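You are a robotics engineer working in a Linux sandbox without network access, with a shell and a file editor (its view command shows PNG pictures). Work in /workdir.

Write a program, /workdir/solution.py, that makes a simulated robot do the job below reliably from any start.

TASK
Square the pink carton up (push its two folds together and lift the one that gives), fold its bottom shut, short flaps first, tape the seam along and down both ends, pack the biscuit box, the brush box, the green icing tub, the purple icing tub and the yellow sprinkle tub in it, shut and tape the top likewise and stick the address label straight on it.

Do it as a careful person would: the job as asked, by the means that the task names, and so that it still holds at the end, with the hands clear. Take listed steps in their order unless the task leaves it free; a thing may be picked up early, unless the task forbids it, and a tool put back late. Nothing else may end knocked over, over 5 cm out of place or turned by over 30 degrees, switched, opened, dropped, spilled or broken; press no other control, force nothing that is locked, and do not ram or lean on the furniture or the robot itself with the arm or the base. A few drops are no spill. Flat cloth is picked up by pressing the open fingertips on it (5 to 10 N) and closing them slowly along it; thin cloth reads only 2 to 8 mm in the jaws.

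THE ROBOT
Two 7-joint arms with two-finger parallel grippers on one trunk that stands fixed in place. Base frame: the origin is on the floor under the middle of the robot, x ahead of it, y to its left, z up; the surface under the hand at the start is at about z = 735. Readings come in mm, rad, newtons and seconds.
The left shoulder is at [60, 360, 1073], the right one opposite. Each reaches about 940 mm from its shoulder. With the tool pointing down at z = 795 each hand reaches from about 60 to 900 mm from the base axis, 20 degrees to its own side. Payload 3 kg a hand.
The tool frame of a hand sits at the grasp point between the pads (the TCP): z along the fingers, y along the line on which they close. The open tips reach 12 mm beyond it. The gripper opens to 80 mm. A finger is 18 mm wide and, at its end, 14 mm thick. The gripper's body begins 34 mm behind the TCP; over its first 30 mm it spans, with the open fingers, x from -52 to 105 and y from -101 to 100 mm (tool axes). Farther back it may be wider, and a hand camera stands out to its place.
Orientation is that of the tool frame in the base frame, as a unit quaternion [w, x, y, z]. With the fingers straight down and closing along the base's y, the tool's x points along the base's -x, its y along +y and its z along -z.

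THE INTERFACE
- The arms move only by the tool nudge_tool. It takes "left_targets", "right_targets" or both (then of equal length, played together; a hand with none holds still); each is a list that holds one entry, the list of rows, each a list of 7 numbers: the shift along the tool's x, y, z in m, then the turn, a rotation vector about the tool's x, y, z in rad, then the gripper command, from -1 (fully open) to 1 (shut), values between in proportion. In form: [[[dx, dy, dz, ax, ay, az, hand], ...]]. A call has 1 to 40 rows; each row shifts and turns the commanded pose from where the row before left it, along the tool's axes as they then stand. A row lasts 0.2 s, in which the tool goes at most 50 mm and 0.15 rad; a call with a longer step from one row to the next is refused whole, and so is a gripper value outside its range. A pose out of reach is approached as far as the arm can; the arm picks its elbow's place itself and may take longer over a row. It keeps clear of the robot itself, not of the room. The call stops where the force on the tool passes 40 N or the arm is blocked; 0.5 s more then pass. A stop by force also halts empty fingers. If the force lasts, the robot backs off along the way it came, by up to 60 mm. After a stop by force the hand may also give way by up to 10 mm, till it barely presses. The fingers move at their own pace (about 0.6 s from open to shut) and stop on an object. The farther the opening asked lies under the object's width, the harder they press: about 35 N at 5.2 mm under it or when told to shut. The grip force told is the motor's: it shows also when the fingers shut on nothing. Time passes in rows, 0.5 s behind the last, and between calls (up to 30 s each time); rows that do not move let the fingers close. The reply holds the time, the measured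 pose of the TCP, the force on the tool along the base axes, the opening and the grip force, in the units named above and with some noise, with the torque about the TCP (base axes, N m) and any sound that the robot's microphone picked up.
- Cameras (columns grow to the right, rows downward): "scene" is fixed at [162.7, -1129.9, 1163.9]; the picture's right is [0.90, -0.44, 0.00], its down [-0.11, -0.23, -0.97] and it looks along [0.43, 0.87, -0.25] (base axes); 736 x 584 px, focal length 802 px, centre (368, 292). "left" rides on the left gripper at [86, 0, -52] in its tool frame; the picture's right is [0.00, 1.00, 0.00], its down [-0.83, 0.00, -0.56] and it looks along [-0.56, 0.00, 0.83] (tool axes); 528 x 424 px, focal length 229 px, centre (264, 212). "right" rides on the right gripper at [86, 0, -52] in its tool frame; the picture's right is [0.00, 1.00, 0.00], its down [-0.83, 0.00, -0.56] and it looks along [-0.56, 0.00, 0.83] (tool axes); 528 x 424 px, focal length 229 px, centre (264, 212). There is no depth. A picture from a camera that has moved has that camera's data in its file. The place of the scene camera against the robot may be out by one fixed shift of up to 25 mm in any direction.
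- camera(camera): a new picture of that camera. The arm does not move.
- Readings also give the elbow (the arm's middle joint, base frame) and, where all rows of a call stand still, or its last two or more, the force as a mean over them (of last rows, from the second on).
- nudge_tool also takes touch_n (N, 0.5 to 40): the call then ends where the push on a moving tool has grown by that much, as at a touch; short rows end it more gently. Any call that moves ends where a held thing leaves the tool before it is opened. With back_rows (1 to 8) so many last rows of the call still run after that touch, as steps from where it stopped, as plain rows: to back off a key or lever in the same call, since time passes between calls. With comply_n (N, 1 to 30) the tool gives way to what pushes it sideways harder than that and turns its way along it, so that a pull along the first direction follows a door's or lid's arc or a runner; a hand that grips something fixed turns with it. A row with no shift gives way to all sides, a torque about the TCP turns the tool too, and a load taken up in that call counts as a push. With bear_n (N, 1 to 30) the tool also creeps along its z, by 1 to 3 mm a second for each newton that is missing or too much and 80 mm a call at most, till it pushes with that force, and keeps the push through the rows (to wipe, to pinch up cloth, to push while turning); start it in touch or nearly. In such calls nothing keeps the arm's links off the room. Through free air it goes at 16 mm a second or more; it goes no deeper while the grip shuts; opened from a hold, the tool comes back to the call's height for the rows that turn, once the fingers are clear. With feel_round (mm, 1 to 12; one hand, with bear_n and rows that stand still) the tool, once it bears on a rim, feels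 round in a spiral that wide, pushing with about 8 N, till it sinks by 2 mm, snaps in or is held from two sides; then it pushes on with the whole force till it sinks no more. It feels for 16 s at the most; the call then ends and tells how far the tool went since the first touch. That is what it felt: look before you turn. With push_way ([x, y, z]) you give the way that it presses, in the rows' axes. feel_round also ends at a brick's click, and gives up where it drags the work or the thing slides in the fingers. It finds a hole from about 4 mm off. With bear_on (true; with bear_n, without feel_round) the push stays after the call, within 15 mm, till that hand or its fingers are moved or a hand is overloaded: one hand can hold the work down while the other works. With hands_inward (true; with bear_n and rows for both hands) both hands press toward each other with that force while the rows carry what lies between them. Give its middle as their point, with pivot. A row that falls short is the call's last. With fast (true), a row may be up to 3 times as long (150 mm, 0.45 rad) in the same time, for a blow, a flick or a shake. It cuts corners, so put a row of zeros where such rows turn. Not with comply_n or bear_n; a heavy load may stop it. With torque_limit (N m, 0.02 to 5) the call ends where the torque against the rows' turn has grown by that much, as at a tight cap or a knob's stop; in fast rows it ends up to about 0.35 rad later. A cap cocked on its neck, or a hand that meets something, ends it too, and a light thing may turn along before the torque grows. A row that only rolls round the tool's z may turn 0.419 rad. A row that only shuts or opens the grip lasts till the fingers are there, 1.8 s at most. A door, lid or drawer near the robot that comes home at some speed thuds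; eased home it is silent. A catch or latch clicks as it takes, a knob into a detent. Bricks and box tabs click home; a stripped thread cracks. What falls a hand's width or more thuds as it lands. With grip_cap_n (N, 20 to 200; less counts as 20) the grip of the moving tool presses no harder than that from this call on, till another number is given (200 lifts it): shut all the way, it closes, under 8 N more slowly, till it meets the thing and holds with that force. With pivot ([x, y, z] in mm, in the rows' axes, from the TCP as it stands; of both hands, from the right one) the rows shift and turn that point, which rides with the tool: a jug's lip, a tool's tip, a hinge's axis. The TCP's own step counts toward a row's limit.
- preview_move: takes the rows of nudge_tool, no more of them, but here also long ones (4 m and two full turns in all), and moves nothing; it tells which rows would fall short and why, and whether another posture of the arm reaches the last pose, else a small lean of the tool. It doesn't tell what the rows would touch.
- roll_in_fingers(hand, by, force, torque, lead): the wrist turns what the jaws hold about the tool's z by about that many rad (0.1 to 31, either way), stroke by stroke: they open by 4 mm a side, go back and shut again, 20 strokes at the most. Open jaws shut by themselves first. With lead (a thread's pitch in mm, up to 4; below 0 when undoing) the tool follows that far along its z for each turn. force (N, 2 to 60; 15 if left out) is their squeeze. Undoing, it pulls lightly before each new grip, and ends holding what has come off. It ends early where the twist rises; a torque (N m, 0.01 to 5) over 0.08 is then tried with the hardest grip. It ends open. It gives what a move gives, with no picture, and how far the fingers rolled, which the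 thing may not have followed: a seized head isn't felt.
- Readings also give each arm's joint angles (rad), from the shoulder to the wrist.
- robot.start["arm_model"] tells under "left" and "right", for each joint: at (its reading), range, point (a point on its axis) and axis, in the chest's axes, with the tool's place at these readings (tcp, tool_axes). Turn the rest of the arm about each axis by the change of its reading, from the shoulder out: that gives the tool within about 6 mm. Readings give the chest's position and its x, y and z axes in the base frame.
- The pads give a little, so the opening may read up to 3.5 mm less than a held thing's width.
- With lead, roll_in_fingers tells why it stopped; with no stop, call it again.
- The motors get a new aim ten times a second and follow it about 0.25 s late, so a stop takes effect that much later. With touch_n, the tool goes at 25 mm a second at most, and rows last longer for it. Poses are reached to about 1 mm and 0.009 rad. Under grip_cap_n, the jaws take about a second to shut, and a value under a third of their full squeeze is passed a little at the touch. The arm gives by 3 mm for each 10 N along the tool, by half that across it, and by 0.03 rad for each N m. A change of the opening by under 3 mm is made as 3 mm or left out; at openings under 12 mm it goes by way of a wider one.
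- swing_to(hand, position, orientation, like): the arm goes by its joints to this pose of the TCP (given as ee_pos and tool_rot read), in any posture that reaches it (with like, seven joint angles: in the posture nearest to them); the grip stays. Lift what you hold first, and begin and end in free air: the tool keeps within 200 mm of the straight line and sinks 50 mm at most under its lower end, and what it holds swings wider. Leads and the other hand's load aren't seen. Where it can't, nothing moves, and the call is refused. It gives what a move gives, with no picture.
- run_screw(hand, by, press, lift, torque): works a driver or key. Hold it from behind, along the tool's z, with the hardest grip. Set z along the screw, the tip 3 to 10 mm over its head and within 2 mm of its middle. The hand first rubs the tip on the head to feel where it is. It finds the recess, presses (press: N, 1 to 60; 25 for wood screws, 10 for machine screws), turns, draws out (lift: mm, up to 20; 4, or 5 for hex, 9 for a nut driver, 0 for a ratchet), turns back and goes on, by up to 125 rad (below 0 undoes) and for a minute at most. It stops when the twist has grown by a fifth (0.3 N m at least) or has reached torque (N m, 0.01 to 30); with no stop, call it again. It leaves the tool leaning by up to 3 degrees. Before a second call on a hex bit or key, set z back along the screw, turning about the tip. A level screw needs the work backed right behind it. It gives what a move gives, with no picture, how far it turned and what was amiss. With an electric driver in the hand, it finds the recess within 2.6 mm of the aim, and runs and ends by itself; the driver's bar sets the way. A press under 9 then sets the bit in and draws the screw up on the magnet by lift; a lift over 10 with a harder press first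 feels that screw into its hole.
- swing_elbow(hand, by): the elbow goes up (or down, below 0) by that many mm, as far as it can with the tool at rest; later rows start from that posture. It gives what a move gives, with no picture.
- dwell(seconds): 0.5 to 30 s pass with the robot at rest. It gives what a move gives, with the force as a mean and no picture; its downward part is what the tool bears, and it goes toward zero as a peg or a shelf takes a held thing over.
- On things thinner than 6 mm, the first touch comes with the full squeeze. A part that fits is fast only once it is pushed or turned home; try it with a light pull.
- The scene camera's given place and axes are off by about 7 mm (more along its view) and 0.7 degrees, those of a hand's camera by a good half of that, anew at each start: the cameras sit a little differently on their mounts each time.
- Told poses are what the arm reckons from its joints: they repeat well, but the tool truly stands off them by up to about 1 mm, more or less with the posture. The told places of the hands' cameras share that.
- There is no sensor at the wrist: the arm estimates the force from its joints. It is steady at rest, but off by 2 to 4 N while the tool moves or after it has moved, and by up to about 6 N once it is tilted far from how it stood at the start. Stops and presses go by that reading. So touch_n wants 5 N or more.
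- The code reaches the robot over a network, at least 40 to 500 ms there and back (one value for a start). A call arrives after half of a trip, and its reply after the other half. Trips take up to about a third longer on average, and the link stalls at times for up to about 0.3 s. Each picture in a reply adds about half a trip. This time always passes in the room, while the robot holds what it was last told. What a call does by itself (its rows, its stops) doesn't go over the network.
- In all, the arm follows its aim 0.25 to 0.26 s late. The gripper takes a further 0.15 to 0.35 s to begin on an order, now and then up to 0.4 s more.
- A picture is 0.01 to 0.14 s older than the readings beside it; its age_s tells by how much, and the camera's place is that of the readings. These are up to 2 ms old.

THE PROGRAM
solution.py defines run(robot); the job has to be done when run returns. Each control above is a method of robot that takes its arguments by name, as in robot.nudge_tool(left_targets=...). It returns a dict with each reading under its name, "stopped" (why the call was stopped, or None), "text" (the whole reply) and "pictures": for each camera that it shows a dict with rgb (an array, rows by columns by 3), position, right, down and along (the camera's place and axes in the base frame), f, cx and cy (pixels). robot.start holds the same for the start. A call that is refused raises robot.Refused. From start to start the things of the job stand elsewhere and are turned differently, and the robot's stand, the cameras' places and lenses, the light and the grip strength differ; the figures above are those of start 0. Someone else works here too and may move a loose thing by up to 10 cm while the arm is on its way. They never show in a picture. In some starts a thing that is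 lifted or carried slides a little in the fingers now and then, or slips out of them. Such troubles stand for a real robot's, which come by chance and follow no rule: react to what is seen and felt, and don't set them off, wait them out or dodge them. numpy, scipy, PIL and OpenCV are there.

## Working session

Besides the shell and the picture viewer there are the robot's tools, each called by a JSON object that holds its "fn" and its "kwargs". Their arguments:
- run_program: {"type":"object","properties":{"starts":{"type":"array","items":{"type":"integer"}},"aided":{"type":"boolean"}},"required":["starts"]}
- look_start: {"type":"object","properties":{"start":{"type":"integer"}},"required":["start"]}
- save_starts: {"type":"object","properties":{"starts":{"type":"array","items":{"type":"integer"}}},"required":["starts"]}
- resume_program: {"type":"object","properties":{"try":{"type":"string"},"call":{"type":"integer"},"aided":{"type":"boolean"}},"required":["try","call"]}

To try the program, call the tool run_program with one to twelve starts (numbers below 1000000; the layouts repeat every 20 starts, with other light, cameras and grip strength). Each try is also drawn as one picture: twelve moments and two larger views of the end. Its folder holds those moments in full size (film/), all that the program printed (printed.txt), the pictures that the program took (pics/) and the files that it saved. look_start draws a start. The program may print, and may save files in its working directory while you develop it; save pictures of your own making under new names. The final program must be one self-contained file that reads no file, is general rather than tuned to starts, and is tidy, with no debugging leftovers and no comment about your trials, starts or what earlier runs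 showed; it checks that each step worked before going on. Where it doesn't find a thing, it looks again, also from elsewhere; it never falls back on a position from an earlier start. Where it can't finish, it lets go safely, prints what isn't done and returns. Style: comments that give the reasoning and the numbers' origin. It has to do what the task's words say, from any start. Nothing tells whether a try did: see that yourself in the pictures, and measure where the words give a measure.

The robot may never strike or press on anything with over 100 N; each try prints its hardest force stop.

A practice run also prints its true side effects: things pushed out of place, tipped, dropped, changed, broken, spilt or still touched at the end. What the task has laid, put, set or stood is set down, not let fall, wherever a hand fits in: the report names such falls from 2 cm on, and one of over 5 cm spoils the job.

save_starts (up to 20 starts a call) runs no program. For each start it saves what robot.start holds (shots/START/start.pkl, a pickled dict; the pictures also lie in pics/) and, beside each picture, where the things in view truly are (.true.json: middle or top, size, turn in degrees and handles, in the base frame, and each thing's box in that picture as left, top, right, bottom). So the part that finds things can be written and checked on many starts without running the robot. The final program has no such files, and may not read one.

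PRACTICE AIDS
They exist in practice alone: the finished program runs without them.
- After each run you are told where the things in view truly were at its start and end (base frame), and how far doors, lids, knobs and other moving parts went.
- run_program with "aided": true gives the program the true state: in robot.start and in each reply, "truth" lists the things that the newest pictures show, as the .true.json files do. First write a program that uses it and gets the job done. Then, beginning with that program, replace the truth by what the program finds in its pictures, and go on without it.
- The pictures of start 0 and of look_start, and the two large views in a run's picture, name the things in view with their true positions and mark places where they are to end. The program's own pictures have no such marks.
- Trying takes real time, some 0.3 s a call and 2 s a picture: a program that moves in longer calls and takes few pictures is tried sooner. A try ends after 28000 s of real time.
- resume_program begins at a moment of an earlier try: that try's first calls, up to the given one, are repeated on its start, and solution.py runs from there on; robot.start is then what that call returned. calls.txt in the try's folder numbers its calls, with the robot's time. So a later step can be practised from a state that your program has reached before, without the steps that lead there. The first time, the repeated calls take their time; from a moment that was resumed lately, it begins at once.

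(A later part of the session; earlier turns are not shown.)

```bash
cd /workdir; cat src/h_tape.py src/i_pack.py
```

```text
# ---------------------------------------------------------------- the tape gun
# Its axes: origin in the middle of the handle, x toward the roller, y toward the blade's side.

GUN_GRIP, GUN_ROLLER, ROLLER_RADIUS = vec(55, 0, 0), vec(235.7, -30.1, 0), 13
GUN_TO_TOOL = rot(Y, -17) @ DOWN
GUN_BALLS = np.array([[-45, 0, 0, 22], [-5, 0, 0, 22], [133, 27, 0, 58], [215, -15, 0, 40]], float)


def gun_way(origin, axes):
    pose = origin + axes @ GUN_GRIP, axes @ GUN_TO_TOOL
    return [shifted(pose, Z * rise) for rise in (250, 120, 30, 0, 250)]


def gun_in_hand(b):
    g = peek(b, 'scene', 'right', kind='gun in hand').get('red tape gun'); p, R = b.pose('right')
    if g: debug('   gun in hand', GUN_TO_TOOL @ R.T @ (vec(*g['centre']) - p), GUN_TO_TOOL @ R.T @ (vec(*g['handles'][0]) - p), g['yaw'], g['tilt'])


def take_gun(b):
    b.ready({'right': gun_way(*b.gun)}, 50)
    b.move('right', gun_way(*b.gun)[1])
    way = gun_way(*see_gun(b))
    b.move('right', *way[1:3])
    b.move('right', way[3], step=5, still=2); st(b, 'down')
    b.jaws('right', 0); st(b, 'gripped')
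    b.arms['right'].load = np.c_[(GUN_BALLS[:, :3] - GUN_GRIP) @ GUN_TO_TOOL, GUN_BALLS[:, 3]]
    b.shift('right', 20 * Z, step=4)
    b.move('right', way[4], step=25); gun_in_hand(b)
    return way


def put_gun(b, way):
    b.ready({'right': way}); gun_in_hand(b)
    b.move('right', *way[1:3], step=20)
    b.move('right', shifted(way[3], 3 * Z), step=3, still=2); st(b, 'down')
    b.jaws('right', 50)
    b.arms['right'].load = np.zeros((0, 4))
    b.move('right', way[1], step=10)
    b.move('right', way[0])


class Stroke:
    """One strip of tape: up the right end wall, along the seam and down the left end wall."""

    def __init__(self, b, box):
        self.b, self.box, self.place = b, box, None

    def pose(self, along, up, lean, pry=0):
        """The hand's pose with the roller's middle at this place from the top's middle; the handle leads by `lean`.

        With `pry` the hand is turned on by that much about its grip, so that the gun twists in the jaws.
        """
        s = self.box.s
        x, y = -s * sind(lean) - Z * cosd(lean), Z * sind(lean) - s * cosd(lean)
        axes = np.column_stack([x, y, np.cross(x, y)])
        return self.box.top + s * along + Z * up + axes @ (GUN_GRIP - GUN_ROLLER), axes @ rot(Z, -pry) @ GUN_TO_TOOL

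    def go(self, *places, **how):
        """Moves through the places (along, up, lean, pry), turning about the roller on the way."""
        way = []
        for place in places:
            place = np.r_[place, 0][:4]
            last = place if self.place is None else self.place
            n = int(np.abs(place - last)[2:].max() / 4) + 1
            way += [self.pose(*(last + (place - last) * k / n)) for k in range(1, n + 1)]
            self.place = place
        r = self.b.move('right', *way, **how)
        b = self.b; p, R = b.pose('right'); ro = p + R @ GUN_TO_TOOL.T @ (GUN_ROLLER - GUN_GRIP) - self.box.top
        debug('  cmd', vec(*self.place), 'is', vec(ro @ self.box.s, ro[2], ro @ self.box.f), 'tq %.2f' % self.twist(), 'F', b.get('right', 'contact_force'), 'w', b.get('right', 'grip_width'), 'L', b.get('left', 'contact_force'), dict(b.heard))
        return r

    def twist(self):
        return self.b.get('right', 'torque') @ self.box.f

    def press(self, way, step, most):
        """Presses the roller on by steps along `way` (along, up) till tape is heard to come off the roll."""
        self.b.heard.clear()
        for _ in range(int(most / step)):
            self.go(self.place + step * vec(*way, 0, 0), step=step, still=2)
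            if self.b.heard['rip']:
                return True
        return False


def taping_balls(box):
    """The hand and the gun where they come lowest, at the left end wall."""
    way = [Stroke(None, box).pose(*place) for place in ((115, -50, 76), (117, -48, 55), (160, -48, 45))]
    gun = (GUN_BALLS[:, :3] - GUN_GRIP) @ GUN_TO_TOOL
    return np.vstack([hand_balls(way, 22), *(np.c_[p + gun @ R.T, GUN_BALLS[:, 3]] for p, R in way)])


def tape(b):
    box = b.box; k = Stroke(b, box); s, f = box.s, box.f
    NEAR, TOP, FAR = 4, 10, 76
    plan_r = [k.pose(*p) for p in ((-170, 130, 0), (-150, -50, NEAR), (-118, -50, NEAR, 6), (-118, -10, NEAR, 16), (-118, 20, NEAR), (-95, 20, TOP), (10, 13, TOP), (100, 13, TOP), (98, 15, FAR), (125, 0, FAR), (115, -50, FAR), (117, -48, 36), (160, -48, 45), (160, 45, 35))]
    b.ready({'left': [(vec(580, 420, 1200), DOWN)]}, 80)
    b.ready({'right': plan_r}, alone=True)
    seam = box.top + 82 * s - 7 * Z
    hold = [tip_pose(seam + Z * z, leaning(s, lean), 1) for z, lean in ((180, 10), (90, 10), (60, 10), (2, 10), (0, 30), (0, 58))]
    b.ready({'left': hold + hold[-1:] * 6, 'right': plan_r[:1] * 6 + plan_r[1:7]}, stay=('right',))
    b.move('left', *hold[1:3]); b.move('left', hold[3], step=4, still=2); st(b)
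    b.move('left', *hold[4:], turn=0.08); b.jaws('left', 56); st(b)
    k.box = box = see_box(b)
    k.go((-150, -50, NEAR), step=20)
    k.go((-126, -50, NEAR), step=5, still=3)
    for pry in (1, 2, 3, 4, 6): k.go((-121, -50, NEAR, pry), step=3, turn=0.03, still=2)
    for up, pry in ((-40, 7), (-30, 8), (-20, 8.5), (-10, 9)):
        k.go((-121, up, NEAR, pry), step=3, still=2)
    k.go((-123, -10, NEAR, 0), (-126, -8, NEAR), (-124, 20, NEAR), (-100, 20, TOP), step=4, turn=0.08, still=3); gun_in_hand(b)
    k.press((0, -1), 1.5, 12)
    level = k.place[1] - 1
    for al in (-70, -40, 10): k.go((al, level, TOP), step=5, still=3)
    b.shift('left', 30 * Z + 20 * s, step=5)
    b.shift('left', 100 * Z + 150 * s + 100 * X, step=30)
    b.ready({'left': [(vec(580, 420, 1200), DOWN)]})
    for al in (50, 100): k.go((al, level, TOP), step=5, still=3)
    k.go((100, 22, TOP), (98, 24, FAR), step=14, still=3)
    k.box = box = see_box(b); s, f = box.s, box.f
    press = tip_pose(box.top + 62 * f - 10 * s - 10 * Z, leaning(f * cosd(20) + s * sind(20), 20), 1)
    hold = [shifted(press, 110 * Z + 40 * f), shifted(press, 25 * Z), press]
    b.ready({'left': hold + [press] * 4, 'right': plan_r[8:9] * 3 + plan_r[9:13]}, 80, stay=('right',))
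    b.move('left', hold[1], step=15); b.move('left', press, step=3, still=2); st(b)
    k.box = box = see_box(b)
    k.go((120, 22, FAR), (130, 6, FAR), (130, -7, FAR), step=3, still=3)
    k.press((-1, 0), 1.5, 18)
    wall = k.place[0]
    for up in (-18, -28, -38, -48): k.go((k.place[0] - 0.5, up, FAR), step=3, still=3)
    b.heard.clear()
    for lean in (70, 60, 50, 45, 42, 39, 36, 33, 30, 27, 24):
        k.go((wall - 3, -48, lean), step=8, still=3)
        if b.heard['snap']: break
    k.go((135, -48, 45), (160, -48, 45), step=8, still=3)
    b.move('left', hold[0], step=15); b.ready({'left': [(vec(580, 420, 1200), DOWN)]})
    k.go((160, 45, 35), (100, 80, 25), (-190, 130, 0), step=20)


# ---------------------------------------------------------------- packing

# Length, width and height, in the order of packing.
GOODS = {'green icing tub': (48, 48, 36), 'purple icing tub': (48, 48, 36), 'yellow sprinkle tub': (48, 48, 36),
         'biscuit box': (105, 52, 34), 'brush box': (140, 34, 20)}
# The short flaps are bent far into the carton to make them stay, which leaves the goods only the middle 60 mm
# of its length: three tubs on the floor, the biscuit box across them and the brush box on top. The hand is
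# nearly as long as the opening, so it dips in tilted and leans its camera clear of the rim.
# A place is: along, across, the TCP's height, tilt and lean.
PLACES = ((-18, 36, 797, 14, 20), (-18, -36, 797, 14, 20), (18, 0, 797, 14, 14), (0, 0, 810, 0, 14), (0, 0, 828, 0, 0))


def pick_way(thing, name, yaw, lean):
    # Taken 2 mm under its top, a thing hangs as deep into the carton as can be; the fingertips stay off the table.
    pose = vec(*thing[:2], TABLE + min(GOODS[name][2] - 2, 34) - 3 * (name == 'brush box')), leaning(vec(cosd(yaw), sind(yaw), 0), -lean)
    return [shifted(pose, Z * rise) for rise in (240, 70, 0, 240)]


def stow_way(box, place, side):
    along, across, z, tilt, lean = place
    R = rot(np.cross(box.s * (np.sign(along) or 1), Z), tilt) @ leaning(box.f * side, -lean)
    p = box.rim * vec(1, 1, 0) + along * box.s + across * box.f
    return [(p + Z * height, R) for height in (1000, 900, z)]


def open_carton(box):
    """The carton with its splayed flaps, as blocks."""
    return [(*box.rim[:2], box.yaw, length, width, box.rim[2] + 35, 0) for length, width in ((END + 72, 78), (END, 78 + 72))]


def picks(b, name, lean, box):
    """Yaws at which the hand fits over the thing, as (room, yaw), roomiest first."""
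    thing, (length, width, _) = b.blocks[name][0], GOODS[name]
    yaws = np.arange(0, 360, 15) if length == width else thing[2] + vec(0, 180)
    blocks = b.clutter(name) + open_carton(box)
    return sorted(((min(gap_to_blocks(hand_balls(pick_way(thing, name, yaw, lean)[2:3], width + 18), blocks), 15), yaw)
                   for yaw in yaws), reverse=True)


def make_way(b, waiting):
    """Slides the carton away from the goods where the hand does not fit between; `waiting` is [(name, place)]."""
    def rooms(box):
        return (picks(b, name, place[4], box)[0][0] for name, place in waiting)

    def merit(box):
        passed = [Box(x, y, 90, True) for x, y in ((box.rim[0], b.box.rim[1]), box.rim[:2])]
        if min(gap_to_blocks(footprint(at), b.clutter()) for at in passed) < 8:
            return -np.inf
        return np.minimum(list(rooms(box)), 10) @ vec(3, 1, 1, 1, 1)[:len(waiting)] - np.abs(box.rim - b.box.rim).sum() / 25

    if next(rooms(b.box)) < 8:
        x0, y0, _ = b.box.rim
        goal = max((Box(x, y0 + dy, 90, True) for x in np.arange(x0, max(b.edge + 70, 320), -25) for dy in range(-100, 101, 25)), key=merit)
        debug('make way', list(rooms(b.box)), goal.rim, list(rooms(goal)))
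        shove(b, goal)


def pack(b, name, place):
    width, lean = GOODS[name][1], place[4]
    choices = []
    for hand in HANDS:
        stow = max((score(b, {hand: stow_way(b.box, place, side)}, alone=True), side) for side in ([np.sign(place[1])] if place[1] else (-1, 1)))
        for room, yaw in picks(b, name, lean, b.box)[:12]:
            options = b.options({hand: pick_way(b.blocks[name][0], name, yaw, lean)}, alone=True)
            if options:
                swing = np.abs(options[0][1][hand] - b.get(hand, 'joint angles')).max()
                choices.append((min(options[0][0], stow[0], 0.3) + room / 30 - swing / 50, hand, yaw, stow[1], room, options[0][0], stow[0]))
    debug(name, max(choices))
    _, hand, yaw, side, *_ = max(choices)
    b.ready({other(hand): [PARK[other(hand)]]})
    way = pick_way(b.blocks[name][0], name, yaw, lean)
    b.ready({hand: way}, width + 18)
    see_thing(b, name, hand)
    b.move(hand, way[1])
    way = pick_way(see_thing(b, name, hand), name, yaw, lean)
    b.move(hand, way[1])
    b.move(hand, way[2], step=15)
    b.jaws(hand, 0); st(b, 'grip')
    b.move(hand, way[3], step=30)
    del b.blocks[name]
    b.ready({hand: stow_way(b.box, place, side)})
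    way = stow_way(see_box(b), place, side); held(b, name, hand)
    b.move(hand, *way[:2]); b.move(hand, shifted(way[2], 50 * Z), step=15)
    touched = b.move(hand, way[2], step=5, touch_n=7); st(b, f'in {touched}'); peek(b, hand, kind='in ' + name); held(b, name, hand)
    b.jaws(hand, width + 8)
    b.move(hand, way[1], step=15)
    b.move(hand, way[0])
    t = peek(b, hand, kind='packed ' + name).get(name); box = b.box
    if t: debug('  lies at', vec((vec(*t['centre']) - box.rim) @ box.s, (vec(*t['centre']) - box.rim) @ box.f, t['centre'][2]), t['tilt'], t['yaw'])


def held(b, name, hand):
    t = b.truth.get(name); p, R = b.pose(hand)
    if t: debug('  in hand', R.T @ (vec(*t['centre']) - p), 'tilt', t['tilt'], 'w', b.get(hand, 'grip_width'))


def pack_all(b):
    waiting = list(zip(GOODS, PLACES))
    while waiting:
        make_way(b, waiting)
        pack(b, *waiting.pop(0))
    shove(b, work_place(b, True))
```

{"fn": "run_program", "kwargs": {"starts": [4,14,0,8,17,13], "aided": true}}

```text
start 4: the program ran to its end; ended at 898 s after 494 calls; force stops 0; side effects: parcel label is still touched; purple icing tub was let fall 2 cm into its place; picture: runs/066_start4/film.png
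truly, at the start (base frame, mm): pink carton middle [505.0, 48.0, 737.0], turned -88.0 degrees; biscuit box middle [765.0, 119.0, 752.0], turned -30.0 degrees; pink carton inside top [460.0, 46.0, 813.0], turned -88.0 degrees; brush box middle [735.0, -85.0, 745.0], turned -105.0 degrees; green icing tub middle [747.0, -213.0, 753.0], turned -69.0 degrees; purple icing tub middle [537.0, 416.0, 753.0], turned -84.0 degrees; yellow sprinkle tub middle [409.0, 281.0, 753.0], turned -60.0 degrees; address label middle [744.0, 262.0, 810.0], turned -62.0 degrees; pink carton back top flap middle [600.0, -98.0, 746.0], turned to 0.0 degrees (shut 90.0, open 0.0); pink carton right top flap middle [597.0, -128.0, 739.0], turned to -0.0 degrees (shut 90.0, open 0.0); pink carton back wall middle [511.0, -102.0, 746.0], turned to 178.0 degrees (shut 90.0, open 0.0); pink carton right wall middle [513.0, -132.0, 739.0], turned to 2.0 degrees (shut 90.0, open 0.0); pink carton back bottom flap middle [423.0, -106.0, 746.0], turned to 0.0 degrees (shut 90.0, open 0.0); pink carton right bottom flap middle [428.0, -136.0, 739.0], turned to -0.0 degrees (shut 90.0, open 0.0); pink carton front top flap middle [594.0, 52.0, 737.0], turned to 0.0 degrees (shut 90.0, open 0.0); red tape gun middle [541.0, -348.0, 764.0], turned 9.0 degrees
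truly, at the end (base frame, mm): pink carton middle [531.0, 2.0, 787.0], turned -93.0 degrees; address label middle [654.0, 214.0, 869.0], turned -62.0 degrees; label feeder middle [767.0, 274.0, 772.0], turned -62.0 degrees; pink carton front top flap middle [492.0, 4.0, 838.0], turned to 90.4 degrees (shut 90.0, open 0.0); pink carton front bottom flap middle [492.0, 4.0, 737.0], turned to 90.0 degrees (shut 90.0, open 0.0); pink carton back top flap middle [415.0, 1.0, 838.0], turned to 90.2 degrees (shut 90.0, open 0.0); pink carton right top flap middle [449.0, -66.0, 831.0], turned to 94.1 degrees (shut 90.0, open 0.0); pink carton back bottom flap middle [415.0, 1.0, 737.0], turned to 90.0 degrees (shut 90.0, open 0.0); pink carton back wall middle [377.0, 3.0, 787.0], turned to 92.4 degrees (shut 90.0, open 0.0); pink carton right wall middle [448.0, -104.0, 787.0], turned to 87.6 degrees (shut 90.0, open 0.0); red tape gun middle [548.0, -346.0, 764.0], turned 9.0 degrees
truly, parts that move: pink carton back top flap turns from 90 (shut) to 0 (open) degrees: 0 at the start, -122.8 to 90.5 on the way, 90.2 at the end; pink carton right top flap turns from 90 (shut) to 0 (open) degrees: -0 at the start, -123.4 to 156.3 on the way, 94.1 at the end; pink carton back wall turns from 90 (shut) to 0 (open) degrees: 178 at the start, 45 to 178 on the way, 92.4 at the end; pink carton right wall turns from 90 (shut) to 0 (open) degrees: 2 at the start, 2 to 135 on the way, 87.6 at the end; pink carton back bottom flap turns from 90 (shut) to 0 (open) degrees: 0 at the start, -100.4 to 90.4 on the way, 90 at the end; pink carton right bottom flap turns from 90 (shut) to 0 (open) degrees: -0 at the start, -0 to 153 on the way, 89.7 at the end; pink carton front top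 flap turns from 90 (shut) to 0 (open) degrees: 0 at the start, -122.3 to 90.4 on the way, 90.4 at the end; pink carton left wall turns from 90 (shut) to 0 (open) degrees: 2 at the start, 2 to 135 on the way, 87.6 at the end
END

start 14: the program ran to its end; ended at 932 s after 549 calls; force stops 0; side effects: parcel label is still touched; green icing tub was let fall 2 cm into its place; picture: runs/066_start14/film.png
truly, at the start (base frame, mm): pink carton middle [415.0, 15.0, 737.0], turned -90.0 degrees; biscuit box middle [661.0, 51.0, 752.0], turned 150.0 degrees; pink carton inside top [370.0, 15.0, 813.0], turned -90.0 degrees; brush box middle [590.0, -120.0, 745.0], turned -90.0 degrees; green icing tub middle [623.0, -237.0, 753.0], turned -70.0 degrees; purple icing tub middle [318.0, 321.0, 753.0], turned -89.0 degrees; yellow sprinkle tub middle [319.0, 161.0, 753.0], turned 170.0 degrees; address label middle [530.0, 245.0, 810.0], turned -90.0 degrees; carton leaflet middle [769.0, -245.0, 868.0], turned -90.0 degrees; label feeder middle [556.0, 245.0, 772.0], turned -90.0 degrees; pink carton back top flap middle [504.0, -135.0, 746.0], turned to 0.0 degrees (shut 90.0, open 0.0); pink carton right top flap middle [500.0, -165.0, 739.0], turned to -0.0 degrees (shut 90.0, open 0.0); pink carton left top flap middle [500.0, 45.0, 743.0], turned to 0.0 degrees (shut 90.0, open 0.0); pink carton left wall middle [415.0, 45.0, 743.0], turned to 2.0 degrees (shut 90.0, open 0.0); pink carton front top flap middle [504.0, 15.0, 737.0], turned to 0.0 degrees (shut 90.0, open 0.0); red tape gun middle [454.0, -386.0, 764.0], turned 10.0 degrees
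truly, at the end (base frame, mm): pink carton middle [510.0, -44.0, 787.0], turned -94.0 degrees; address label middle [427.0, 245.0, 870.0], turned -90.0 degrees; label feeder middle [556.0, 245.0, 772.0], turned -90.0 degrees; pink carton back top flap middle [394.0, -41.0, 838.0], turned to 90.2 degrees (shut 90.0, open 0.0); pink carton front top flap middle [472.0, -41.0, 838.0], turned to 90.4 degrees (shut 90.0, open 0.0); pink carton back wall middle [356.0, -38.0, 787.0], turned to 92.4 degrees (shut 90.0, open 0.0); pink carton back bottom flap middle [394.0, -41.0, 737.0], turned to 90.0 degrees (shut 90.0, open 0.0); pink carton right top flap middle [426.0, -110.0, 831.0], turned to 94.9 degrees (shut 90.0, open 0.0); red tape gun middle [460.0, -397.0, 764.0], turned 14.0 degrees; pink carton right wall middle [425.0, -148.0, 787.0], turned to 87.6 degrees (shut 90.0, open 0.0); carton leaflet middle [783.0, -245.0, 868.0], turned -91.0 degrees
truly, parts that move: pink carton back top flap turns from 90 (shut) to 0 (open) degrees: 0 at the start, -123.8 to 90.5 on the way, 90.2 at the end; pink carton right top flap turns from 90 (shut) to 0 (open) degrees: -0 at the start, -126 to 157.5 on the way, 94.9 at the end; pink carton left top flap turns from 90 (shut) to 0 (open) degrees: 0 at the start, -122.4 to 157.8 on the way, 95.1 at the end; pink carton left wall turns from 90 (shut) to 0 (open) degrees: 2 at the start, 2 to 135 on the way, 87.6 at the end; pink carton front top flap turns from 90 (shut) to 0 (open) degrees: 0 at the start, -121.2 to 90.5 on the way, 90.4 at the end; pink carton back wall turns from 90 (shut) to 0 (open) degrees: 178 at the start, 45 to 178 on the way, 92.4 at the end; pink carton right wall turns from 90 (shut) to 0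 (open) degrees: 2 at the start, 2 to 135 on the way, 87.6 at the end; pink carton right bottom flap turns from 90 (shut) to 0 (open) degrees: -0 at the start, -0 to 152.5 on the way, 89.7 at the end
END

start 0: the program ran to its end; ended at 710 s after 378 calls; force stops 1, the hardest at 43 N; side effects: parcel back top is still touched; parcel front top is still touched; green icing tub was let fall 2 cm into its place; purple icing tub was let fall 2 cm into its place; picture: runs/066_start0/film.png
truly, at the start (base frame, mm): pink carton middle [586.0, -56.0, 737.0], turned -108.0 degrees; biscuit box middle [786.0, 44.0, 752.0], turned -62.0 degrees; pink carton inside top [544.0, -42.0, 813.0], turned -108.0 degrees; brush box middle [792.0, -124.0, 745.0], turned -71.0 degrees; green icing tub middle [752.0, -253.0, 753.0], turned -94.0 degrees; purple icing tub middle [564.0, 355.0, 753.0], turned -59.0 degrees; yellow sprinkle tub middle [658.0, 207.0, 753.0], turned 125.0 degrees; address label middle [811.0, 202.0, 810.0], turned -84.0 degrees; pink carton back wall middle [540.0, -199.0, 746.0], turned to 178.0 degrees (shut 90.0, open 0.0); pink carton right wall middle [531.0, -228.0, 739.0], turned to 2.0 degrees (shut 90.0, open 0.0); pink carton back bottom flap middle [456.0, -171.0, 746.0], turned to 0.0 degrees (shut 90.0, open 0.0); pink carton right bottom flap middle [450.0, -201.0, 739.0], turned to -0.0 degrees (shut 90.0, open 0.0); pink carton back top flap middle [625.0, -226.0, 746.0], turned to 0.0 degrees (shut 90.0, open 0.0); pink carton right top flap middle [612.0, -253.0, 739.0], turned to -0.0 degrees (shut 90.0, open 0.0); red tape gun middle [636.0, -384.0, 764.0], turned 3.0 degrees; pink carton front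 bottom flap middle [502.0, -29.0, 737.0], turned to 0.0 degrees (shut 90.0, open 0.0)
truly, at the end (base frame, mm): pink carton middle [558.0, -4.0, 787.0], turned -92.0 degrees; brush box middle [483.0, -4.0, 822.0], turned -2.0 degrees; address label middle [811.0, 202.0, 810.0], turned -84.0 degrees; pink carton front top flap middle [557.0, -4.0, 876.0], turned to 1.6 degrees (shut 90.0, open 0.0); pink carton back top flap middle [430.0, -6.0, 866.0], turned to 42.2 degrees (shut 90.0, open 0.0); pink carton right top flap middle [478.0, -74.0, 826.0], turned to 102.3 degrees (shut 90.0, open 0.0); pink carton left top flap middle [485.0, 64.0, 838.0], turned to 83.7 degrees (shut 90.0, open 0.0); pink carton back wall middle [405.0, -5.0, 787.0], turned to 92.5 degrees (shut 90.0, open 0.0); pink carton right wall middle [478.0, -112.0, 787.0], turned to 87.5 degrees (shut 90.0, open 0.0); pink carton left wall middle [485.0, 102.0, 787.0], turned to 87.5 degrees (shut 90.0, open 0.0); pink carton back bottom flap middle [443.0, -7.0, 737.0], turned to 90.0 degrees (shut 90.0, open 0.0); pink carton front bottom flap middle [520.0, -3.0, 737.0], turned to 90.0 degrees (shut 90.0, open 0.0); label feeder middle [837.0, 205.0, 772.0], turned -84.0 degrees; red tape gun middle [639.0, -386.0, 764.0], turned 3.0 degrees
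truly, parts that move: pink carton back wall turns from 90 (shut) to 0 (open) degrees: 178 at the start, 45 to 178 on the way, 92.5 at the end; pink carton right wall turns from 90 (shut) to 0 (open) degrees: 2 at the start, 2 to 135 on the way, 87.5 at the end; pink carton back bottom flap turns from 90 (shut) to 0 (open) degrees: 0 at the start, -100.8 to 90.4 on the way, 90 at the end; pink carton right bottom flap turns from 90 (shut) to 0 (open) degrees: -0 at the start, -0 to 153.7 on the way, 89.7 at the end; pink carton back top flap turns from 90 (shut) to 0 (open) degrees: 0 at the start, -123.8 to 42.6 on the way, 42.2 at the end; pink carton right top flap turns from 90 (shut) to 0 (open) degrees: -0 at the start, -124.3 to 169.1 on the way, 102.3 at the end; pink carton front bottom flap turns from 90 (shut) to 0 (open) degrees: 0 at the start, -101.1 to 90.4 on the way, 90 at the end; pink carton left bottom flap turns from 90 (shut) to 0 (open) degrees: 0 at the start, 0 to 153 on the way, 89.7 at the end
TROUBLE in top long call 375 stopped in row 33 (right hand): the force on the tool passed its limit at 43 N (the readings are from after the stop); the commanded pose is now the measured one

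start 8: the program ran to its end; ended at 45 s after 28 calls; force stops 1, the hardest at 40 N; side effects: parcel back is still touched; parcel left is still touched; picture: runs/066_start8/film.png
truly, at the start (base frame, mm): pink carton middle [482.0, 47.0, 737.0], turned -64.0 degrees; biscuit box middle [813.0, 81.0, 752.0], turned 113.0 degrees; pink carton inside top [441.0, 27.0, 813.0], turned -64.0 degrees; brush box middle [711.0, 24.0, 745.0], turned -96.0 degrees; green icing tub middle [657.0, -261.0, 753.0], turned -125.0 degrees; purple icing tub middle [635.0, 215.0, 753.0], turned 71.0 degrees; yellow sprinkle tub middle [439.0, 226.0, 753.0], turned 100.0 degrees; address label middle [726.0, 233.0, 810.0], turned -98.0 degrees; pink carton right wall middle [560.0, -116.0, 739.0], turned to 2.0 degrees (shut 90.0, open 0.0); pink carton right top flap middle [636.0, -79.0, 739.0], turned to -0.0 degrees (shut 90.0, open 0.0); pink carton back wall middle [547.0, -89.0, 746.0], turned to 178.0 degrees (shut 90.0, open 0.0); red tape gun middle [562.0, -398.0, 764.0], turned 9.0 degrees; carton leaflet middle [882.0, -215.0, 868.0], turned -94.0 degrees; pink carton left top flap middle [545.0, 110.0, 743.0], turned to 0.0 degrees (shut 90.0, open 0.0); pink carton back top flap middle [627.0, -50.0, 746.0], turned to 0.0 degrees (shut 90.0, open 0.0); pink carton right bottom flap middle [483.0, -152.0, 739.0], turned to -0.0 degrees (shut 90.0, open 0.0)
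truly, at the end (base frame, mm): pink carton middle [499.0, 10.0, 737.0], turned -64.0 degrees; biscuit box middle [813.0, 81.0, 752.0], turned 113.0 degrees; brush box middle [711.0, 24.0, 745.0], turned -96.0 degrees; green icing tub middle [657.0, -261.0, 753.0], turned -125.0 degrees; address label middle [726.0, 233.0, 810.0], turned -98.0 degrees; pink carton back wall middle [545.0, -85.0, 848.0], turned to 135.1 degrees (shut 90.0, open 0.0); pink carton right wall middle [568.0, -134.0, 792.0], turned to 44.9 degrees (shut 90.0, open 0.0); pink carton left wall middle [476.0, 58.0, 793.0], turned to 44.9 degrees (shut 90.0, open 0.0); pink carton right top flap middle [645.0, -97.0, 792.0], turned to -0.0 degrees (shut 90.0, open 0.0); pink carton back top flap middle [625.0, -47.0, 848.0], turned to 0.0 degrees (shut 90.0, open 0.0); pink carton right bottom flap middle [492.0, -171.0, 792.0], turned to -0.0 degrees (shut 90.0, open 0.0); pink carton back bottom flap middle [465.0, -124.0, 848.0], turned to 0.0 degrees (shut 90.0, open 0.0); pink carton left bottom flap middle [399.0, 21.0, 793.0], turned to 0.0 degrees (shut 90.0, open 0.0); pink carton left top flap middle [552.0, 95.0, 793.0], turned to 0.0 degrees (shut 90.0, open 0.0); pink carton front bottom flap middle [419.0, -29.0, 737.0], turned to 0.1 degrees (shut 90.0, open 0.0); pink carton front top flap middle [579.0, 48.0, 737.0], turned to 0.0 degrees (shut 90.0, open 0.0)
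truly, parts that move: pink carton right wall turns from 90 (shut) to 0 (open) degrees: 2 at the start, 2 to 45 on the way, 44.9 at the end; pink carton right top flap turns from 90 (shut) to 0 (open) degrees: -0 at the start, -0 to -0 on the way, -0 at the end; pink carton back wall turns from 90 (shut) to 0 (open) degrees: 178 at the start, 135 to 178 on the way, 135.1 at the end; pink carton left top flap turns from 90 (shut) to 0 (open) degrees: 0 at the start, 0 to 0 on the way, 0 at the end; pink carton back top flap turns from 90 (shut) to 0 (open) degrees: 0 at the start, 0 to 0 on the way, 0 at the end; pink carton right bottom flap turns from 90 (shut) to 0 (open) degrees: -0 at the start, -0 to -0 on the way, -0 at the end; pink carton back bottom flap turns from 90 (shut) to 0 (open) degrees: 0 at the start, 0 to 0 on the way, 0 at the end; pink carton left wall turns from 90 (shut) to 0 (open) degrees: 2 at the start, 2 to 45 on the way, 44.9 at the end
TROUBLE in stand call 25 stopped in row 25 (left hand): the force on the tool passed its limit at 40 N (the readings are from after the stop); the commanded pose is now the measured one

start 17: the program ran to its end; ended at 119 s after 72 calls; force stops 0; side effects: parcel back bottom is still touched; parcel front bottom is still touched; picture: runs/066_start17/film.png
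truly, at the start (base frame, mm): pink carton middle [644.0, 42.0, 737.0], turned -99.0 degrees; biscuit box middle [807.0, 80.0, 752.0], turned -101.0 degrees; pink carton inside top [599.0, 49.0, 813.0], turned -99.0 degrees; brush box middle [803.0, -70.0, 745.0], turned -102.0 degrees; green icing tub middle [792.0, -231.0, 753.0], turned -81.0 degrees; purple icing tub middle [619.0, 228.0, 753.0], turned 41.0 degrees; yellow sprinkle tub middle [535.0, 241.0, 753.0], turned 32.0 degrees; address label middle [748.0, 240.0, 810.0], turned -72.0 degrees; pink carton right wall middle [617.0, -136.0, 739.0], turned to 2.0 degrees (shut 90.0, open 0.0); pink carton back wall middle [621.0, -106.0, 746.0], turned to 178.0 degrees (shut 90.0, open 0.0); pink carton right top flap middle [701.0, -149.0, 739.0], turned to -0.0 degrees (shut 90.0, open 0.0); pink carton back top flap middle [709.0, -119.0, 746.0], turned to 0.0 degrees (shut 90.0, open 0.0); label feeder middle [773.0, 248.0, 772.0], turned -72.0 degrees; pink carton right bottom flap middle [533.0, -123.0, 739.0], turned to -0.0 degrees (shut 90.0, open 0.0); pink carton back bottom flap middle [533.0, -93.0, 746.0], turned to 0.0 degrees (shut 90.0, open 0.0); red tape gun middle [677.0, -358.0, 764.0], turned 8.0 degrees
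truly, at the end (base frame, mm): pink carton middle [507.0, -37.0, 861.0], turned -107.0 degrees; biscuit box middle [807.0, 80.0, 752.0], turned -101.0 degrees; brush box middle [803.0, -70.0, 745.0], turned -102.0 degrees; green icing tub middle [792.0, -231.0, 753.0], turned -81.0 degrees; purple icing tub middle [619.0, 228.0, 753.0], turned 41.0 degrees; yellow sprinkle tub middle [535.0, 241.0, 753.0], turned 32.0 degrees; address label middle [748.0, 240.0, 810.0], turned -72.0 degrees; pink carton front bottom flap middle [485.0, -31.0, 943.0], turned to -36.5 degrees (shut 90.0, open 0.0); pink carton back bottom flap middle [670.0, -106.0, 942.0], turned to -37.8 degrees (shut 90.0, open 0.0); pink carton left bottom flap middle [606.0, 25.0, 945.0], turned to 14.3 degrees (shut 90.0, open 0.0); pink carton right bottom flap middle [545.0, -170.0, 946.0], turned to -0.0 degrees (shut 90.0, open 0.0); pink carton back wall middle [647.0, -99.0, 861.0], turned to 96.5 degrees (shut 90.0, open 0.0); pink carton left wall middle [609.0, 34.0, 861.0], turned to 83.5 degrees (shut 90.0, open 0.0); pink carton right wall middle [545.0, -170.0, 861.0], turned to 83.5 degrees (shut 90.0, open 0.0); pink carton front top flap middle [507.0, -37.0, 773.0], turned to 0.1 degrees (shut 90.0, open 0.0); pink carton back top flap middle [647.0, -99.0, 773.0], turned to -0.1 degrees (shut 90.0, open 0.0)
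truly, parts that move: pink carton right wall turns from 90 (shut) to 0 (open) degrees: 2 at the start, 2 to 135 on the way, 83.5 at the end; pink carton back wall turns from 90 (shut) to 0 (open) degrees: 178 at the start, 45 to 178 on the way, 96.5 at the end; pink carton right top flap turns from 90 (shut) to 0 (open) degrees: -0 at the start, -0 to -0 on the way, -0 at the end; pink carton back top flap turns from 90 (shut) to 0 (open) degrees: 0 at the start, -0.1 to 0 on the way, -0.1 at the end; pink carton right bottom flap turns from 90 (shut) to 0 (open) degrees: -0 at the start, -0 to -0 on the way, -0 at the end; pink carton back bottom flap turns from 90 (shut) to 0 (open) degrees: 0 at the start, -37.8 to 0 on the way, -37.8 at the end; pink carton front top flap turns from 90 (shut) to 0 (open) degrees: 0 at the start, 0 to 0.1 on the way, 0.1 at the end; pink carton left bottom flap turns from 90 (shut) to 0 (open) degrees: 0 at the start, 0 to 16.5 on the way, 14.3 at the end
TROUBLE in splay call 69 a pose was out of reach

start 13: the program ran to its end; ended at 564 s after 288 calls; force stops 0; side effects: green icing tub was let fall 2 cm into its place; picture: runs/066_start13/film.png
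truly, at the start (base frame, mm): pink carton middle [526.0, -19.0, 737.0], turned -106.0 degrees; biscuit box middle [769.0, 68.0, 752.0], turned 90.0 degrees; pink carton inside top [483.0, -6.0, 813.0], turned -106.0 degrees; brush box middle [716.0, -93.0, 745.0], turned -103.0 degrees; green icing tub middle [666.0, -256.0, 753.0], turned -68.0 degrees; purple icing tub middle [544.0, 392.0, 753.0], turned -146.0 degrees; yellow sprinkle tub middle [416.0, 156.0, 753.0], turned 120.0 degrees; address label middle [711.0, 234.0, 810.0], turned -64.0 degrees; pink carton back top flap middle [570.0, -187.0, 746.0], turned to 0.0 degrees (shut 90.0, open 0.0); pink carton right top flap middle [558.0, -215.0, 739.0], turned to -0.0 degrees (shut 90.0, open 0.0); pink carton back wall middle [485.0, -163.0, 746.0], turned to 178.0 degrees (shut 90.0, open 0.0); pink carton right wall middle [477.0, -192.0, 739.0], turned to 2.0 degrees (shut 90.0, open 0.0); pink carton front top flap middle [611.0, -43.0, 737.0], turned to 0.0 degrees (shut 90.0, open 0.0); pink carton left top flap middle [616.0, -13.0, 743.0], turned to 0.0 degrees (shut 90.0, open 0.0); label feeder middle [734.0, 245.0, 772.0], turned -64.0 degrees; pink carton left wall middle [534.0, 10.0, 743.0], turned to 2.0 degrees (shut 90.0, open 0.0)
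truly, at the end (base frame, mm): pink carton middle [530.0, -113.0, 787.0], turned -92.0 degrees; biscuit box middle [769.0, 68.0, 752.0], turned 90.0 degrees; pink carton inside top [454.0, -110.0, 743.0], turned -92.0 degrees; brush box middle [716.0, -93.0, 745.0], turned -103.0 degrees; green icing tub middle [491.0, -140.0, 760.0], turned 3.0 degrees; purple icing tub middle [406.0, -138.0, 764.0], turned -173.0 degrees; yellow sprinkle tub middle [416.0, 156.0, 753.0], turned 120.0 degrees; pink carton right top flap middle [449.0, -255.0, 847.0], turned to -70.9 degrees (shut 90.0, open 0.0); pink carton right wall middle [449.0, -219.0, 787.0], turned to 87.7 degrees (shut 90.0, open 0.0); pink carton back top flap middle [341.0, -111.0, 850.0], turned to -71.6 degrees (shut 90.0, open 0.0); pink carton right bottom flap middle [449.0, -181.0, 741.0], turned to 89.9 degrees (shut 90.0, open 0.0); pink carton front top flap middle [567.0, -114.0, 851.0], turned to -70.7 degrees (shut 90.0, open 0.0); pink carton back wall middle [377.0, -112.0, 787.0], turned to 92.3 degrees (shut 90.0, open 0.0); pink carton back bottom flap middle [415.0, -114.0, 737.0], turned to 90.1 degrees (shut 90.0, open 0.0); pink carton front bottom flap middle [492.0, -111.0, 737.0], turned to 90.2 degrees (shut 90.0, open 0.0); pink carton left bottom flap middle [458.0, -44.0, 741.0], turned to 89.9 degrees (shut 90.0, open 0.0)
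truly, parts that move: pink carton back top flap turns from 90 (shut) to 0 (open) degrees: 0 at the start, -124.2 to 1.5 on the way, -71.6 at the end; pink carton right top flap turns from 90 (shut) to 0 (open) degrees: -0 at the start, -123 to -0 on the way, -70.9 at the end; pink carton back wall turns from 90 (shut) to 0 (open) degrees: 178 at the start, 45 to 178 on the way, 92.3 at the end; pink carton right wall turns from 90 (shut) to 0 (open) degrees: 2 at the start, 2 to 135 on the way, 87.7 at the end; pink carton front top flap turns from 90 (shut) to 0 (open) degrees: 0 at the start, -122.7 to 1.3 on the way, -70.7 at the end; pink carton left top flap turns from 90 (shut) to 0 (open) degrees: 0 at the start, -124.8 to 0.5 on the way, -72.1 at the end; pink carton left wall turns from 90 (shut) to 0 (open) degrees: 2 at the start, 2 to 135 on the way, 87.7 at the end; pink carton back bottom flap turns from 90 (shut) to 0 (open) degrees: 0 at the start, -99.5 to 90.4 on the way, 90.1 at the end
MOVED purple icing tub (544.0, 392.0, -146.0) [508.0, 340.0, 753.0] t 509.9
TROUBLE in pack call 284 a pose was out of reach
```

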